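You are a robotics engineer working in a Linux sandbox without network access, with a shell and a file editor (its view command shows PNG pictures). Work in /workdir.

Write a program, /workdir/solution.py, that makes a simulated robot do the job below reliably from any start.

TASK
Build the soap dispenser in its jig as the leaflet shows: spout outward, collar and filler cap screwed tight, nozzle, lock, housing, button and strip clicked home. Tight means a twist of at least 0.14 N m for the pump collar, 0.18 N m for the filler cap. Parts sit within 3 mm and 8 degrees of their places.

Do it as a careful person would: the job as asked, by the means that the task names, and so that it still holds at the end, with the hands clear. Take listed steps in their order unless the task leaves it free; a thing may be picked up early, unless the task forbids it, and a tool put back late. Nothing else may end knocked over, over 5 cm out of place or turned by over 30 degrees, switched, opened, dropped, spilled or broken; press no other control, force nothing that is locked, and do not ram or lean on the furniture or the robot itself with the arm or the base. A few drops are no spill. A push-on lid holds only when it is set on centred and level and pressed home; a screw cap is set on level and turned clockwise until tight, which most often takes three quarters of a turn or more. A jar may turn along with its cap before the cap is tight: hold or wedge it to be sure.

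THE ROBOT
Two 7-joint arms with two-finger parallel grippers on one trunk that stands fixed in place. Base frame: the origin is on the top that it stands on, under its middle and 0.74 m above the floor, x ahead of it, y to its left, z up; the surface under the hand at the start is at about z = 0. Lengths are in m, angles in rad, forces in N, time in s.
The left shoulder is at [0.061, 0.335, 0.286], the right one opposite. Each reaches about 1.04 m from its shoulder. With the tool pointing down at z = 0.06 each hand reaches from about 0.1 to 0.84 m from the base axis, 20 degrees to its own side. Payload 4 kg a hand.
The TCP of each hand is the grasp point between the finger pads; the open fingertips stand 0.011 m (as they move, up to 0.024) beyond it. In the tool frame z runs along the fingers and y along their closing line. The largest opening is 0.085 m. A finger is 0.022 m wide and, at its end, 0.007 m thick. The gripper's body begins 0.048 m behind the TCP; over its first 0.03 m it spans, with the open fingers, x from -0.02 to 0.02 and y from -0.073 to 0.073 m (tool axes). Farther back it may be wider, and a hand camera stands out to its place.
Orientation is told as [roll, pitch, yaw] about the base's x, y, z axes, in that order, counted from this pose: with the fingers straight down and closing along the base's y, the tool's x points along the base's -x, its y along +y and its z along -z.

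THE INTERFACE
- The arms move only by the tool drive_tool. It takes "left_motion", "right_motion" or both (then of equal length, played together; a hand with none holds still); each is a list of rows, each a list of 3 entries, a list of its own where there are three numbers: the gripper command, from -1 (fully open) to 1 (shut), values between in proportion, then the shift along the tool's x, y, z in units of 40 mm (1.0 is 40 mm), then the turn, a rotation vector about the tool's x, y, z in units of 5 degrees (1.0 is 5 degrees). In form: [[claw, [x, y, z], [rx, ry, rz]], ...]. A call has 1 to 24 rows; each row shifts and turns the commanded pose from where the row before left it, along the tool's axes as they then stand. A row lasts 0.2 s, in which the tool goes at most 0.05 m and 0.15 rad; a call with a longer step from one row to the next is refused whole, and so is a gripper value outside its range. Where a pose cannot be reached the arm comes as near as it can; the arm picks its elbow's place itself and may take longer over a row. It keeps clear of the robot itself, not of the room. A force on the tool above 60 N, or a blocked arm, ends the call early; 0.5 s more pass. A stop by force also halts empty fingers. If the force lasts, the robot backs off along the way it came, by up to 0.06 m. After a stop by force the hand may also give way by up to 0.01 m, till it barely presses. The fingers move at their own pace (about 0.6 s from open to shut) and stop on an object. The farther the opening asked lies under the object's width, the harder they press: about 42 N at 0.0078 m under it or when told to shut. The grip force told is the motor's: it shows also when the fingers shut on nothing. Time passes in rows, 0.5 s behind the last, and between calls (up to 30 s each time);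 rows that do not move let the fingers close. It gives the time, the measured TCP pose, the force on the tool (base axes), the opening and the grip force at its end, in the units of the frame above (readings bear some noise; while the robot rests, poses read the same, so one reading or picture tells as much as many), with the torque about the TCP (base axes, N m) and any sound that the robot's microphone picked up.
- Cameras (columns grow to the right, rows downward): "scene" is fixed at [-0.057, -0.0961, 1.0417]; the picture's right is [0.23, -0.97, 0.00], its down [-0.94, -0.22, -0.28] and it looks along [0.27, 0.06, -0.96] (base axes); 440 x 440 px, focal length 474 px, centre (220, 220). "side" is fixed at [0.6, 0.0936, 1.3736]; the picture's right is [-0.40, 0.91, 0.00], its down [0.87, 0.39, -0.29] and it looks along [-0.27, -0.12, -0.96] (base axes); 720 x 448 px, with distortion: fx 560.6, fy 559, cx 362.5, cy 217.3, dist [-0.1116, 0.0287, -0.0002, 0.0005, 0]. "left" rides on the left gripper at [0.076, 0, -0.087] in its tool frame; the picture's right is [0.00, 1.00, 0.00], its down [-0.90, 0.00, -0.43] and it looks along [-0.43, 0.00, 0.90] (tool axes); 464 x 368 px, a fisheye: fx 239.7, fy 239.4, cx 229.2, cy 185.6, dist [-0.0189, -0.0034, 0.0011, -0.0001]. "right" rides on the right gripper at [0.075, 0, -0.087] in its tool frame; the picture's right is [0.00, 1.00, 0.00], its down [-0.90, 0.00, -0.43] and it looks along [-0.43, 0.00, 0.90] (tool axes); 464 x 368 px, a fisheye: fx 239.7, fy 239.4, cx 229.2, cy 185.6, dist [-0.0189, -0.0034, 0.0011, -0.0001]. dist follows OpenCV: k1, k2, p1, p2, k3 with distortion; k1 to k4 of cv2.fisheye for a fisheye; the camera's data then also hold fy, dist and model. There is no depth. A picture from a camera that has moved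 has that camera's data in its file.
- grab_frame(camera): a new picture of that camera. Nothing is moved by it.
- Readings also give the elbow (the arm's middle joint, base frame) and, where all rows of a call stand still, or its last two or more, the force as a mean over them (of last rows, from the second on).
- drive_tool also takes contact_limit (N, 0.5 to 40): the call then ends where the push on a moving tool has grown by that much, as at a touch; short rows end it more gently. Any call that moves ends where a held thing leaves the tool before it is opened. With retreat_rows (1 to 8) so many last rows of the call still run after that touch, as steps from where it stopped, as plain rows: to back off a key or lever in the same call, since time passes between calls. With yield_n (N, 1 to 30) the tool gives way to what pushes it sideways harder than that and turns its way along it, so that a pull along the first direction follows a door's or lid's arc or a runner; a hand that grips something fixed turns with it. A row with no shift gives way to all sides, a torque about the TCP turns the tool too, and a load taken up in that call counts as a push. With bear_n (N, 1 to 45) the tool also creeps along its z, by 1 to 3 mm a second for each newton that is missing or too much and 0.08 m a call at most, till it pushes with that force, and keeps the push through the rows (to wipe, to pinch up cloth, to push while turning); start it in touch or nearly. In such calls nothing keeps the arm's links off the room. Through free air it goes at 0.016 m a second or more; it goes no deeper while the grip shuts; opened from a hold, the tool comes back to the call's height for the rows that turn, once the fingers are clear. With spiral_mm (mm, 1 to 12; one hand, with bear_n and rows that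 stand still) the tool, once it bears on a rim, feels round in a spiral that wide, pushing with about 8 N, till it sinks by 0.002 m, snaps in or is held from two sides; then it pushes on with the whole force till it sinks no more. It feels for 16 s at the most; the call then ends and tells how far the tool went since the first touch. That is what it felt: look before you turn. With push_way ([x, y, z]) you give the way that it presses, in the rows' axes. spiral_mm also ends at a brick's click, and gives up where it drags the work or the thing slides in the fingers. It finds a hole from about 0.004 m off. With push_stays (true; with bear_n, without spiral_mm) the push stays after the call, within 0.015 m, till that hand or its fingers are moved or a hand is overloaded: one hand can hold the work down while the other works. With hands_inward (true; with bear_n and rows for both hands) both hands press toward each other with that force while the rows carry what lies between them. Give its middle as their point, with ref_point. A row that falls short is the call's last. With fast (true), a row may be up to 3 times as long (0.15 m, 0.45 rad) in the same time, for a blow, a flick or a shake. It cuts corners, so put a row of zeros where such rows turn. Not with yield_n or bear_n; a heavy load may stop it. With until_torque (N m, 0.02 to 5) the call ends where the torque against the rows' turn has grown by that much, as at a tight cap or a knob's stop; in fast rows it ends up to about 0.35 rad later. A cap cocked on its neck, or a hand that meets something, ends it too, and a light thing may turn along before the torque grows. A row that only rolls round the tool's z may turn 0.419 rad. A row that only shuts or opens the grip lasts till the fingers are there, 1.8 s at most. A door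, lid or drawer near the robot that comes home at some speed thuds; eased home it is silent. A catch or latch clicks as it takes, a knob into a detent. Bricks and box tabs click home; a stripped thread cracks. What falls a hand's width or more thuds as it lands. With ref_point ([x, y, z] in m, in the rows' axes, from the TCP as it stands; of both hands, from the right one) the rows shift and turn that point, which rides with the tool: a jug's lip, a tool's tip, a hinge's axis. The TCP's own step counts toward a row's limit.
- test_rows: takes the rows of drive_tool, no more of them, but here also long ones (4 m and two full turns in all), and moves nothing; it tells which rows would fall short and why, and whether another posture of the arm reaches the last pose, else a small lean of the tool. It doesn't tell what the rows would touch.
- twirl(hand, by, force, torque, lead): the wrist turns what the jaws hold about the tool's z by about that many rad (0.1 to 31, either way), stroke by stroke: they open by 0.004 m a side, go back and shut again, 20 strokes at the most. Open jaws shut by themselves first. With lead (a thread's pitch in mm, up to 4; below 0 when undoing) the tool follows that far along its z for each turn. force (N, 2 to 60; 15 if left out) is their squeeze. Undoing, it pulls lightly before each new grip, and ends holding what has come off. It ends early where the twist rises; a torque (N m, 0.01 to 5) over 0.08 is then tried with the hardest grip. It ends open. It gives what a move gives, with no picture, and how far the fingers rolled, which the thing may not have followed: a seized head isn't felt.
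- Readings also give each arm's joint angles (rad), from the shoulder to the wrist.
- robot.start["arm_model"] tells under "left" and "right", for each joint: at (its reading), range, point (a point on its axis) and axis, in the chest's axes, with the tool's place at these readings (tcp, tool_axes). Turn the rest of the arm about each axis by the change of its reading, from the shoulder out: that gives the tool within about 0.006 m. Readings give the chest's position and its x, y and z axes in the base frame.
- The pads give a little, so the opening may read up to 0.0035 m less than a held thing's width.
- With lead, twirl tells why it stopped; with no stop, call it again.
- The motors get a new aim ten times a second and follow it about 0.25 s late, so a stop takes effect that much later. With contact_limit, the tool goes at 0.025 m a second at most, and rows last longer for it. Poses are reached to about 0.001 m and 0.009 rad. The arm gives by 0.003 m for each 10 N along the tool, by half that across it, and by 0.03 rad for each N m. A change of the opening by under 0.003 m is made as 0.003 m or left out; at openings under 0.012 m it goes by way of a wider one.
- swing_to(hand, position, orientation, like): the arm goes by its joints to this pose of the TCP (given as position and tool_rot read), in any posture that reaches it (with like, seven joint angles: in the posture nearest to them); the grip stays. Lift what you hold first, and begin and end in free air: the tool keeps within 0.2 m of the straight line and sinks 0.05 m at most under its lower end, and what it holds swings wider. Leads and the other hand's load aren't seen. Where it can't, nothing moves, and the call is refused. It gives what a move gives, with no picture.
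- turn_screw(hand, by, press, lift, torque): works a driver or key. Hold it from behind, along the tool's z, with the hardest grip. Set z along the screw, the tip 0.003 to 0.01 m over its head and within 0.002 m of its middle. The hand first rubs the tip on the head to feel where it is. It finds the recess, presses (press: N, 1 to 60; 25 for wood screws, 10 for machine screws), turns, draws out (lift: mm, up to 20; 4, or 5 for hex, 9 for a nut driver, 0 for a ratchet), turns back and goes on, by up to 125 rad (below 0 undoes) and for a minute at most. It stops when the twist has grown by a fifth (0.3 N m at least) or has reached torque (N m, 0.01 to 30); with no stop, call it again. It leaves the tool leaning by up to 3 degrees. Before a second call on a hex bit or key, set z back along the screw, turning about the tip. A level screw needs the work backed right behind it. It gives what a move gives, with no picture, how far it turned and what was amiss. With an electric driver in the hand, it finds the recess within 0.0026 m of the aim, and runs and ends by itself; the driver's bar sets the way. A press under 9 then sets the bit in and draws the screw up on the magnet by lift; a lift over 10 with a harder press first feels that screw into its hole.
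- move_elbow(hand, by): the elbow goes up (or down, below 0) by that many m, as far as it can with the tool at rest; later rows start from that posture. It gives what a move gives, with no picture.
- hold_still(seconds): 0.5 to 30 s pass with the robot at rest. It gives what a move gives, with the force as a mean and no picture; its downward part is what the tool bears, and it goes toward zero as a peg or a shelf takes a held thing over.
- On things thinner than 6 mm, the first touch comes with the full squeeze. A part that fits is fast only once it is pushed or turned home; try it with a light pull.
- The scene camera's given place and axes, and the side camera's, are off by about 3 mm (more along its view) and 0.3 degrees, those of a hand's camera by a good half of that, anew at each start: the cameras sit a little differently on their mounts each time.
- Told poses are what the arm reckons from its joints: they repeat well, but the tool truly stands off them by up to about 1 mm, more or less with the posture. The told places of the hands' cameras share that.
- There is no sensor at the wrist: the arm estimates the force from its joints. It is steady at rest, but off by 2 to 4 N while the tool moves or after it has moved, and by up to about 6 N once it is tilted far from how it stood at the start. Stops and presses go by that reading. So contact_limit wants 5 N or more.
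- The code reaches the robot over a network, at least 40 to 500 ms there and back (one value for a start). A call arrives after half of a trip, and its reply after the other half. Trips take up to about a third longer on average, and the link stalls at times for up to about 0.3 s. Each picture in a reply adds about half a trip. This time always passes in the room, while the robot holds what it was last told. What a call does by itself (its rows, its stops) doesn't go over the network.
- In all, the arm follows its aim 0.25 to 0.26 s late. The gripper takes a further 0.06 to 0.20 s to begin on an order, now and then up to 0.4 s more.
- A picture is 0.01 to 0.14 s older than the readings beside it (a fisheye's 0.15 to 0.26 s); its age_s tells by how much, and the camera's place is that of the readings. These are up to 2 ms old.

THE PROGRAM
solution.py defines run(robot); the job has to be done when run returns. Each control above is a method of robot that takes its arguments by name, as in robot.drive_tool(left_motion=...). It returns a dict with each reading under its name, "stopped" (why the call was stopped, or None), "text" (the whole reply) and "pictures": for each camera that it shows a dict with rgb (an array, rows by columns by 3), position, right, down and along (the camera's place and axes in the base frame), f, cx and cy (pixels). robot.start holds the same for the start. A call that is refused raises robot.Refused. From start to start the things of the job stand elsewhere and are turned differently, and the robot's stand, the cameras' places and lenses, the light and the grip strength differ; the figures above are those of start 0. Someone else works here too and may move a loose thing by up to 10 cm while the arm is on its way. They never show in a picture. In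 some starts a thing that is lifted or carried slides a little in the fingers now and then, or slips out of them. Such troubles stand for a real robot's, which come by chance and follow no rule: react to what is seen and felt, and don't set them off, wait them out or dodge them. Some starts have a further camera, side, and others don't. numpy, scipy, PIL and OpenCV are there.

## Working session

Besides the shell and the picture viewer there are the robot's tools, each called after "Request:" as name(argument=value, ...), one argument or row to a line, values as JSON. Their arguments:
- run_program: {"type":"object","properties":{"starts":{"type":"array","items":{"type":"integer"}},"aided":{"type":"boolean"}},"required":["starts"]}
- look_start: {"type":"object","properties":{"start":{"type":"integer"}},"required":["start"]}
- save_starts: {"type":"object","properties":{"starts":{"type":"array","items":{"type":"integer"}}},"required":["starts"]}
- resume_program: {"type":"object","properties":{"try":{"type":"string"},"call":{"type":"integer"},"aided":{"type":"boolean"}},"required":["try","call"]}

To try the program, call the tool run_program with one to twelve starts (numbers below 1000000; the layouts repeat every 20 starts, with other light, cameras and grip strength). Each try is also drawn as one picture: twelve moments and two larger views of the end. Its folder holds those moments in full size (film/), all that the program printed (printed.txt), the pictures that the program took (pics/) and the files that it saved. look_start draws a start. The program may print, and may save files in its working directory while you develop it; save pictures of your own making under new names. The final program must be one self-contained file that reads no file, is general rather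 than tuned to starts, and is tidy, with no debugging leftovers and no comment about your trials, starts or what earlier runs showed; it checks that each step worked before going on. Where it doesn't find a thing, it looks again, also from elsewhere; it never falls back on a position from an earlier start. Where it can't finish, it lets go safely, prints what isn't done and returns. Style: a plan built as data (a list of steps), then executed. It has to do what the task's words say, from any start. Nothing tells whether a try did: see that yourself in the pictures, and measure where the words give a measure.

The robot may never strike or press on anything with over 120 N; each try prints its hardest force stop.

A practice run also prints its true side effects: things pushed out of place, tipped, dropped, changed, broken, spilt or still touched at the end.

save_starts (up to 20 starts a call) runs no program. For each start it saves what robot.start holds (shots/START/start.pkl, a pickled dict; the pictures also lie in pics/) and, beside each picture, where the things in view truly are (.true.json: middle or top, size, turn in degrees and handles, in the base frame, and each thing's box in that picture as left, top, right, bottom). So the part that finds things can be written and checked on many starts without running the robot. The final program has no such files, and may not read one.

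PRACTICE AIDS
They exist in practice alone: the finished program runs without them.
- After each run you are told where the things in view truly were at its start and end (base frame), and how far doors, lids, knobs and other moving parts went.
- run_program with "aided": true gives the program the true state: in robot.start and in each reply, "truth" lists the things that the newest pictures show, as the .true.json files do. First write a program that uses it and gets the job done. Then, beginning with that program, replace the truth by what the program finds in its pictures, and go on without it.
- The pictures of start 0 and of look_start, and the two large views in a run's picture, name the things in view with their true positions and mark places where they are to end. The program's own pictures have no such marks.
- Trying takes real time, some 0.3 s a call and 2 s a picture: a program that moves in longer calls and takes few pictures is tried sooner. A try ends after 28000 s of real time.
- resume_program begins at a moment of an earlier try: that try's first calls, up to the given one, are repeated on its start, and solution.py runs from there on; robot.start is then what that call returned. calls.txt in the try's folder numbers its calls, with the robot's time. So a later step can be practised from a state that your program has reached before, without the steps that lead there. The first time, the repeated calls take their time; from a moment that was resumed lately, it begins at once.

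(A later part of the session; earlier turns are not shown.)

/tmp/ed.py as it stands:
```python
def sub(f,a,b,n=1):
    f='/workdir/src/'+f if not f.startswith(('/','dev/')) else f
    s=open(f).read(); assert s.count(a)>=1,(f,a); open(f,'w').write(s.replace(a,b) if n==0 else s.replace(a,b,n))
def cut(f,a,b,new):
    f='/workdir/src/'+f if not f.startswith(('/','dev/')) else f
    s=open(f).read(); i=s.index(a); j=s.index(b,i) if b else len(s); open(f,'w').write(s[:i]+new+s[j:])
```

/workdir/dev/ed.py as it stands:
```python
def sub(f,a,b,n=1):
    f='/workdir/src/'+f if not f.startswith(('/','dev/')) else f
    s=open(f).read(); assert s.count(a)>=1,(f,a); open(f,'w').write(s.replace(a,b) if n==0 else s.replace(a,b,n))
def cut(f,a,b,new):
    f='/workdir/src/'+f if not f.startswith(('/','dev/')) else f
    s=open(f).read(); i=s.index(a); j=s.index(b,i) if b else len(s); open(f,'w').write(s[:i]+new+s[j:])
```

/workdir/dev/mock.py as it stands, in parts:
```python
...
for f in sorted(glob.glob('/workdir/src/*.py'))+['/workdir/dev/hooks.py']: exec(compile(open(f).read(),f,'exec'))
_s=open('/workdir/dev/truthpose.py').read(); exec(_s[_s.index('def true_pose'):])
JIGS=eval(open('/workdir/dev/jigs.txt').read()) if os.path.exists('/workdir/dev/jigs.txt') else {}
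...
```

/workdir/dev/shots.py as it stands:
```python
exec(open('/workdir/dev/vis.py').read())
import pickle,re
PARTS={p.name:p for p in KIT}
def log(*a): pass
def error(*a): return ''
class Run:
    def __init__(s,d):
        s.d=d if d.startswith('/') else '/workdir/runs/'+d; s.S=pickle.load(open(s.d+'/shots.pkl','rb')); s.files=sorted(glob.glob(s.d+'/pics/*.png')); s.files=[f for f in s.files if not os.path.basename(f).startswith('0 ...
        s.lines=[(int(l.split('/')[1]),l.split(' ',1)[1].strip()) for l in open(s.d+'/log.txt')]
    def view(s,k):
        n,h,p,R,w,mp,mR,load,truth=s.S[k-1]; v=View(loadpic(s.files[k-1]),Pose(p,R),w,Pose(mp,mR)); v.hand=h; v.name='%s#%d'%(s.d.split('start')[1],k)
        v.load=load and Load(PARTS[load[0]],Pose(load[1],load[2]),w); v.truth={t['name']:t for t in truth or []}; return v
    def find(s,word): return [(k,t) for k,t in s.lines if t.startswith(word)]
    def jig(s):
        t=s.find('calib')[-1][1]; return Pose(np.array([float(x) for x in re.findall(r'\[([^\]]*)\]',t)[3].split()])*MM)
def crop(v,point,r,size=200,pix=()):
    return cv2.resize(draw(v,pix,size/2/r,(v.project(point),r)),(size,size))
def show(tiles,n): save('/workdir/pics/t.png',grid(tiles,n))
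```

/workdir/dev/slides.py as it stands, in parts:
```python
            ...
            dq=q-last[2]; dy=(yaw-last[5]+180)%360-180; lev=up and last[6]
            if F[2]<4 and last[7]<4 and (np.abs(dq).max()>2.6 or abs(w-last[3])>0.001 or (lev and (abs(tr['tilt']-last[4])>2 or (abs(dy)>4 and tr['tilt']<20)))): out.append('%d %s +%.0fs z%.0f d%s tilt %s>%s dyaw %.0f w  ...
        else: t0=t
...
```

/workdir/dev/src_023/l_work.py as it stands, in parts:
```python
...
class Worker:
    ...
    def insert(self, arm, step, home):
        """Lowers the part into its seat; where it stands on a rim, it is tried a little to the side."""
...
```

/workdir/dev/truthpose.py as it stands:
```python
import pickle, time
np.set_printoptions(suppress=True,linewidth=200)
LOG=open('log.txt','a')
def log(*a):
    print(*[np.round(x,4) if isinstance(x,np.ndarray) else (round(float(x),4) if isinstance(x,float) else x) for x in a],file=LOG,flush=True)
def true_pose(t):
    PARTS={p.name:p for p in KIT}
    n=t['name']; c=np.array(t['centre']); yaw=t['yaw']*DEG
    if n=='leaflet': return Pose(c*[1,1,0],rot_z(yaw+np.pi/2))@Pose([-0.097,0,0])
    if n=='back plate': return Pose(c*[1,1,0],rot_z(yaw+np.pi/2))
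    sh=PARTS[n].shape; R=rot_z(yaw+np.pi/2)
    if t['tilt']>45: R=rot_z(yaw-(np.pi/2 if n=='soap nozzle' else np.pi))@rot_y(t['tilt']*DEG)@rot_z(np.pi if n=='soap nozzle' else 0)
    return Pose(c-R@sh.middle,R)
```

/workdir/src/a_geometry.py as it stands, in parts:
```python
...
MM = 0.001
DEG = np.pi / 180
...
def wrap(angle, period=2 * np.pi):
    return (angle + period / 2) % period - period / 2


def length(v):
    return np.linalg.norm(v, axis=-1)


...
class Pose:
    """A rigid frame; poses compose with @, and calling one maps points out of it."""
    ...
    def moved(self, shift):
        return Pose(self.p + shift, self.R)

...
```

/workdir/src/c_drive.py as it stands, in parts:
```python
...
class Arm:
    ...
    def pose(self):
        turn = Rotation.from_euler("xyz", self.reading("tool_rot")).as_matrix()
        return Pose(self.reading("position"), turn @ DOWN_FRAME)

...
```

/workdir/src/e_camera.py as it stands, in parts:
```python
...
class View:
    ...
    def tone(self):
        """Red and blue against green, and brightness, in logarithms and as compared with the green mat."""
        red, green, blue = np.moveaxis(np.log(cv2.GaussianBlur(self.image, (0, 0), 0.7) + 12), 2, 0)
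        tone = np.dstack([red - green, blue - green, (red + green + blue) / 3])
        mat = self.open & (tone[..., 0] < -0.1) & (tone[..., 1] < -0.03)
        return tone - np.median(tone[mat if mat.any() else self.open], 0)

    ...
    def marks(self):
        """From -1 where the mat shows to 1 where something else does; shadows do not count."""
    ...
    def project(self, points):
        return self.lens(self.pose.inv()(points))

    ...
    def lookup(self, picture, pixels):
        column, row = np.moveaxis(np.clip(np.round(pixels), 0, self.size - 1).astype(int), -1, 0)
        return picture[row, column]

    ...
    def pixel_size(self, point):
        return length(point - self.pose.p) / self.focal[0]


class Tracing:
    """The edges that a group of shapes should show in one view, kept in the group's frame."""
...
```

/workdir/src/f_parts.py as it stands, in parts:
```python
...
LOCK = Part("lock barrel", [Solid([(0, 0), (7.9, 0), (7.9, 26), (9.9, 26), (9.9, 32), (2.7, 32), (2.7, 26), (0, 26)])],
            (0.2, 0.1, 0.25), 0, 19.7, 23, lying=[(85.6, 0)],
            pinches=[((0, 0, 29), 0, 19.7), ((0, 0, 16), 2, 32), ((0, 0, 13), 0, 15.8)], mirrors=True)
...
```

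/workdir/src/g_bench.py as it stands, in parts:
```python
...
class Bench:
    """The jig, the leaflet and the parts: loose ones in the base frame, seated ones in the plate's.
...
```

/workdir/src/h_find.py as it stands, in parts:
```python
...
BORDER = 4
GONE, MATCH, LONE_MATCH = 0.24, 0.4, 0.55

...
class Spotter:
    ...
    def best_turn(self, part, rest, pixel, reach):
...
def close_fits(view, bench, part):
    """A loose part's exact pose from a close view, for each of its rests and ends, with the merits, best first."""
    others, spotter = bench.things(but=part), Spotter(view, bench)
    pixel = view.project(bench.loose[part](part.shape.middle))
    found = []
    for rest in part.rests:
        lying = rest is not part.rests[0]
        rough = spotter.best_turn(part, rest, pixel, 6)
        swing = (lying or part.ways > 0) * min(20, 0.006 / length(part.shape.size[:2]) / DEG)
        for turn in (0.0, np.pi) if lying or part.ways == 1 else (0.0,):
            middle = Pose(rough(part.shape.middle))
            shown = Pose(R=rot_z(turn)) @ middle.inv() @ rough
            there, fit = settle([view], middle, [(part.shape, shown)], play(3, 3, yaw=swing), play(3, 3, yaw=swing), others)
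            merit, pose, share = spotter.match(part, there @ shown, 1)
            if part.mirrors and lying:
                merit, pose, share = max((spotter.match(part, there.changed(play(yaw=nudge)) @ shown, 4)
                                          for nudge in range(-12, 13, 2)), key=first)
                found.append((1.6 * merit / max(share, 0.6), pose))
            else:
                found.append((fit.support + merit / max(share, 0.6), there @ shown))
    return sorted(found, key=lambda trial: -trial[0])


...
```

```bash
cd /workdir; cat > /tmp/insp.py <<'E'
import sys,time
exec(open('/workdir/dev/shots.py').read())
_s=open('/workdir/dev/truthpose.py').read(); exec(_s[_s.index('def true_pose'):])
from collections import defaultdict
H=defaultdict(list); rng=np.random.default_rng(0); tiles=[]
for d in sorted(sum([glob.glob('/workdir/runs/%s_*'%a) for a in sys.argv[1].split(',')],[])):
    r=Run(d)
    for k,t in r.find('inspect'):
        name=' '.join(t.split()[1:3]); part=PARTS[name]
        if k>len(r.S) or (len(sys.argv)>2 and name.split()[1] not in sys.argv[2:]): continue
        v=r.view(k); B=Bench(); B.board=B.plate=r.jig()
        if name not in v.truth: continue
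        for n,T in v.truth.items():
            if n in PARTS and abs(T['centre'][0]-B.board.p[0])+ (abs(T['centre'][1]-B.board.p[1])>.15)>0.05: B.loose[PARTS[n]]=true_pose(T)
        if part not in B.loose: continue
        T=v.truth[name]; B.loose[part]=B.loose[part].moved(rng.normal(size=3)*[.002,.002,0])
        F=close_fits(v,B,part); m,P=F[0]; e=(P(part.shape.middle)-T['centre'])/MM; P0=true_pose(T)
        ey=wrap(P.yaw-P0.yaw,2*np.pi/(part.ways or 3600))/DEG if T['tilt']<20 else np.arccos(P.R[:,2]@P0.R[:,2])/DEG
        key=name+(' lying' if T['tilt']>20 else ''); H[key].append((m,length(e[:2]),abs(ey)))
        if m<0.92 or length(e[:2])>2.3 or abs(ey)>6:
            print(v.name,key,np.array([f[0] for f in F]),np.round(e,1),'yaw %.0f'%ey)
            tr=Tracing(v,P,[(part.shape,Pose())]); tiles.append(crop(v,P(part.shape.middle),15+.6*part.shape.size.max()/v.pixel_size(P.p),150,v.project(P(tr.points))))
for n,h in H.items(): h=np.array(h); print('%-18s'%n,len(h),'merit',np.percentile(h[:,0],[0,10,50]),'err',np.percentile(h[:,1],[50,100]),'yaw',np.percentile(h[:,2],[50,100]))
if tiles: show(tiles[:30],10)
E
python3 /tmp/insp.py 021,023
```

```text
13#24 lock barrel lying [0.96 0.94 0.77] [ 0.  -1.7  0.1] yaw 170
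13#25 lock barrel lying [1.33 1.23 0.77] [ 0.3 -1.6  0.1] yaw 73
14#91 front strip [1.43] [ 1.6  1.7 -0.5] yaw -0
15#24 lock barrel lying [1.32 1.29 0.9 ] [ 2.5 -0.5  0.1] yaw 4
19#32 soap nozzle [1.31 0.77 0.76 0.73 0.29 0.14] [ 1.4  0.7 -0.5] yaw -6
19#56 blue piston [1.08] [ 0.9 -3.3 -1. ] yaw -0
27#24 lock barrel lying [1.28 1.17 0.81] [-2.3  0.9  0.1] yaw 2
27#32 soap nozzle [0.79 0.75 0.63 0.32 0.24 0.01] [ 3.2 -6.9 -0.5] yaw 73
27#92 soap tank [1.19 1.01] [-2.8  0.7 -0.3] yaw -0
40#44 check valve [1.42] [ 2.8 -0.1 -1.2] yaw -0
5#25 lock barrel lying [1.03 1.01 0.53] [-0.6  1.7  0.1] yaw 86
57#18 tank seal [1.34] [2.8 1.4 0. ] yaw 0
57#24 lock barrel lying [1.19 1.18 0.85] [ 4.  -1.2  0.1] yaw 172
57#25 lock barrel [1.24 0.44 0.38] [ 3.1 -0.  -0. ] yaw 0
57#76 pump collar [1.42] [2.3 1.  0. ] yaw 0
57#82 pump collar [1.38] [2.3 0.8 0. ] yaw 0
57#84 pump collar [1.36] [2.3 0.7 0. ] yaw 0
57#86 pump collar [1.46] [2.2 0.7 0. ] yaw 0
57#88 pump collar [1.36] [2.3 0.8 0. ] yaw 0
57#90 pump collar [1.39] [2.3 0.8 0. ] yaw 0
57#92 pump collar [1.39] [2.3 0.8 0. ] yaw 0
6#18 tank seal [1.23] [-2.3  0.5  0. ] yaw 0
6#26 lock barrel lying [1.24 1.19 0.71] [-2.9  0.5  0.1] yaw 77
6#27 lock barrel lying [1.25 1.22 0.64] [-0.9  0.2  0.1] yaw 77
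6#28 lock barrel lying [1.31 1.28 0.78] [-2.1  0.8  0.1] yaw 77
6#29 lock barrel lying [1.17 1.04 0.54] [-0.3 -0.2  0.1] yaw 78
6#30 lock barrel lying [1.3  1.22 0.77] [-2.2  0.5  0.1] yaw 78
6#31 lock barrel lying [1.26 1.2  0.72] [-0.5 -0.2  0.1] yaw 78
6#32 lock barrel lying [1.3  1.22 0.71] [-2.   0.8  0.1] yaw 75
6#56 soap nozzle lying [ 0.52  0.47  0.4   0.22 -0.05 -0.13] [ -79.4  -48.9 -160.8] yaw 86
6#57 soap nozzle lying [1.27 0.84 0.73 0.67 0.58 0.4 ] [0.5 0.3 0.2] yaw 179
6#58 soap nozzle lying [1.26 1.03 0.65 0.64 0.56 0.52] [-0.5 -0.2  0.2] yaw 179
6#65 soap tank [0.96 0.88] [ 0.   4.  -0.3] yaw -0
6#75 pump body [0.] [ 1.   1.2 -0.3] yaw -4
6#76 pump body [0.] [ 1.3  0.4 -0.3] yaw -4
6#77 pump body [0.] [ 1.1 -1.1 -0.3] yaw -4
6#78 pump body [0.] [ 2.7 -1.1 -0.3] yaw -4
6#79 pump body [0.] [-0.1 -0.1 -0.3] yaw -4
9#96 filler sieve [1.25] [ 2.2  1.  -0.5] yaw -0
tank seal          13 merit [1.16 1.18 1.22] err [1.25 3.11] yaw [0. 0.]
lock barrel lying  22 merit [0.96 1.18 1.26] err [1.63 4.2 ] yaw [ 38.59 171.52]
lock barrel        12 merit [1.07 1.11 1.26] err [1.28 3.12] yaw [0. 0.]
soap nozzle lying  15 merit [0.52 1.12 1.32] err [ 0.9  93.21] yaw [  1.02 179.09]
soap nozzle        10 merit [0.79 1.26 1.46] err [0.81 7.57] yaw [ 0.36 72.91]
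pump body          15 merit [0.   0.   1.28] err [1.03 2.94] yaw [0.55 4.  ]
check valve        12 merit [1.24 1.3  1.42] err [0.93 2.84] yaw [0. 0.]
pump spring        10 merit [1.18 1.25 1.34] err [0.94 2.29] yaw [0. 0.]
blue piston        9 merit [1.08 1.22 1.31] err [1.08 3.47] yaw [0. 0.]
pump collar        50 merit [1.08 1.3  1.42] err [0.7  2.53] yaw [0. 0.]
pump housing       9 merit [0.97 1.06 1.2 ] err [1.  1.4] yaw [0.11 0.56]
push button        11 merit [1.1  1.16 1.21] err [0.89 2.22] yaw [0. 0.]
soap tank          11 merit [0.96 1.16 1.23] err [1.56 4.  ] yaw [0.27 1.02]
front strip        12 merit [1.43 1.54 1.61] err [1.63 2.32] yaw [0.18 0.88]
filler sieve       9 merit [1.15 1.15 1.2 ] err [1.07 2.37] yaw [0. 0.]
filler cap         9 merit [1.24 1.28 1.37] err [0.95 1.89] yaw [0. 0.]
```

View /workdir/pics/t.png

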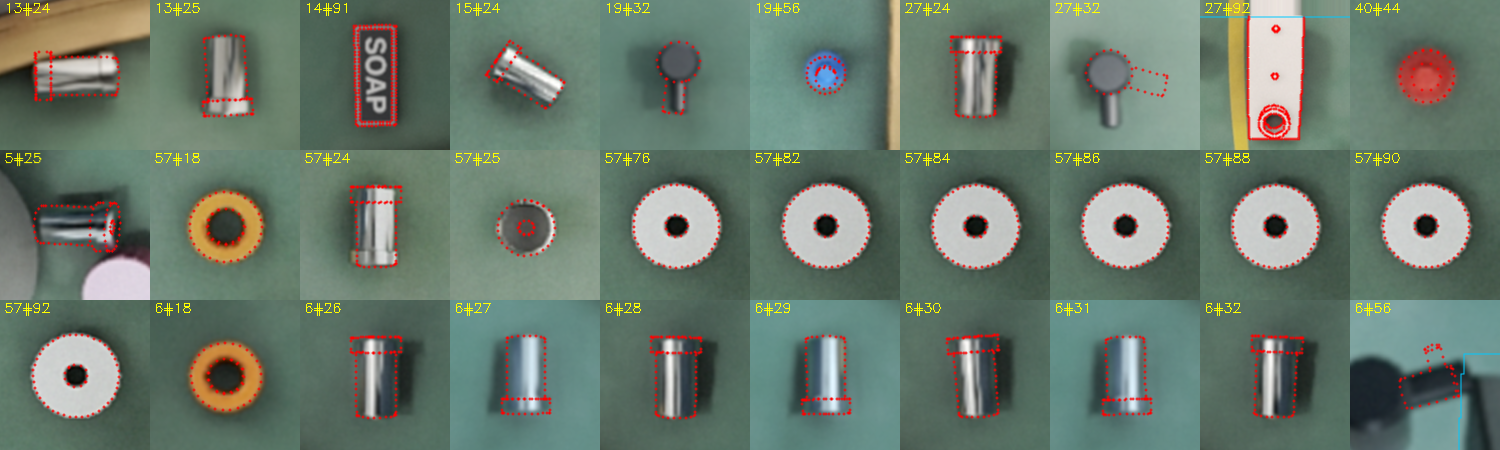

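```bash
cd /workdir; cat > /tmp/a.py <<'E'
exec(open('/workdir/dev/shots.py').read())
tiles=[]
for d,k,n in (('023_start27',32,'soap nozzle'),('023_start19',32,'soap nozzle'),('023_start57',24,'lock barrel'),('023_start13',24,'lock barrel')):
    v=Run(d).view(k); c=v.project(np.array(v.truth[n]['centre'])).astype(int); s=np.s_[c[1]-30:c[1]+30,c[0]-30:c[0]+30]
    for im in (v.image[s], np.dstack([(v.marks[s]+1)*127]*3), np.dstack([v.tone[s][...,0]*600+100,v.tone[s][...,2]*0+100,v.tone[s][...,1]*600+100])):
        tiles.append(cv2.resize(np.clip(im,0,255).astype(np.uint8),(240,240),interpolation=cv2.INTER_NEAREST))
show(tiles,6)
E
python3 /tmp/a.py
```

```text
(no output)
```

View /workdir/pics/t.png

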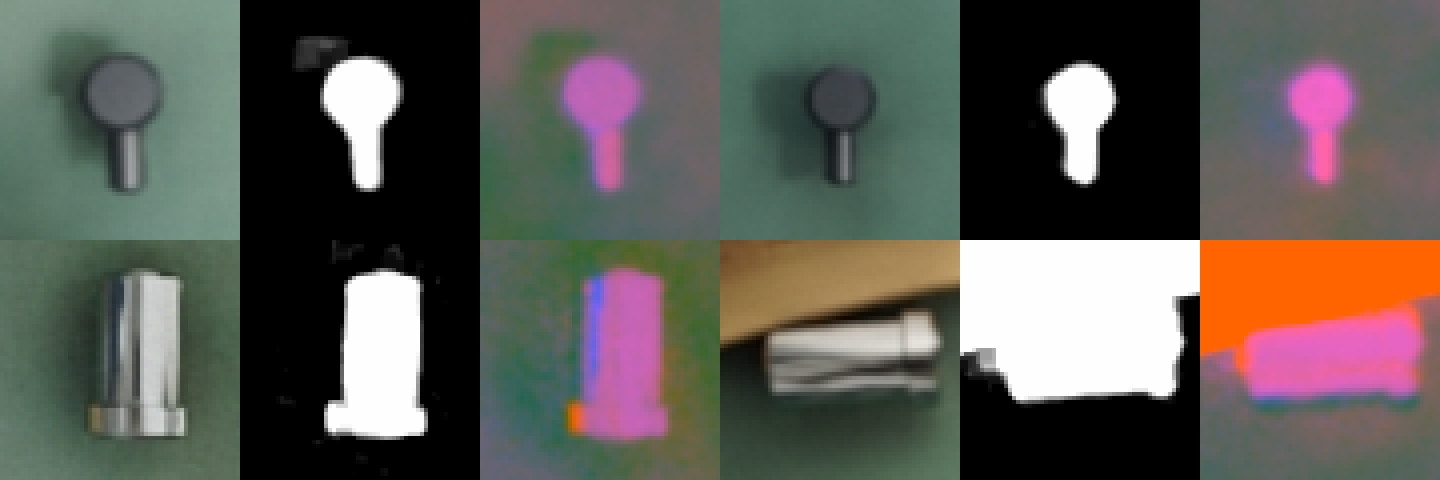

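```bash
cd /workdir; python3 - <<'E'
import sys; sys.path.insert(0,'/workdir/dev')
from ed import *
sub('h_find.py','rough = spotter.best_turn(part, rest, pixel, 6)','rough = spotter.best_turn(part, rest, pixel, 9)')
sub('h_find.py','''                found.append((1.6 * merit / max(share, 0.6), pose))''','''                flanks = view.lookup(spotter.marks, view.project(pose(FLANGE_FLANKS))).mean()
                found.append((1.6 * merit / max(share, 0.6) + 0.3 * flanks, pose))''')
sub('h_find.py','''GONE, MATCH''','''FLANGE_FLANKS = np.array(list(product([*range(-11, -5), *range(6, 12)], [0], range(27, 32)))) * MM
GONE, MATCH''')
E
cat > /tmp/a.py <<'E'
exec(open('/workdir/dev/shots.py').read())
_s=open('/workdir/dev/truthpose.py').read(); exec(_s[_s.index('def true_pose'):])
tiles=[]
for d in sorted(glob.glob('/workdir/runs/02[0123]_*')):
    r=Run(d); n=0
    for k,t in r.find('inspect lock'):
        if k>len(r.S): continue
        try: v=r.view(k); B=Bench(); B.board=B.plate=r.jig()
        except Exception: continue
        T=v.truth.get('lock barrel')
        if not T or T['tilt']<20 or n>1: continue
        n+=1; B.loose[LOCK]=true_pose(T); F=close_fits(v,B,LOCK); m,P=F[0]; v.name+=' %.2f %.2f'%(m,m-F[1][0])
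        tr=Tracing(v,P,[(LOCK.shape,Pose())],spacing=5); tiles.append(crop(v,P(LOCK.shape.middle),30,150,v.project(P(tr.points))))
show(tiles,10)
E
python3 /tmp/a.py
```

```text
(no output)
```

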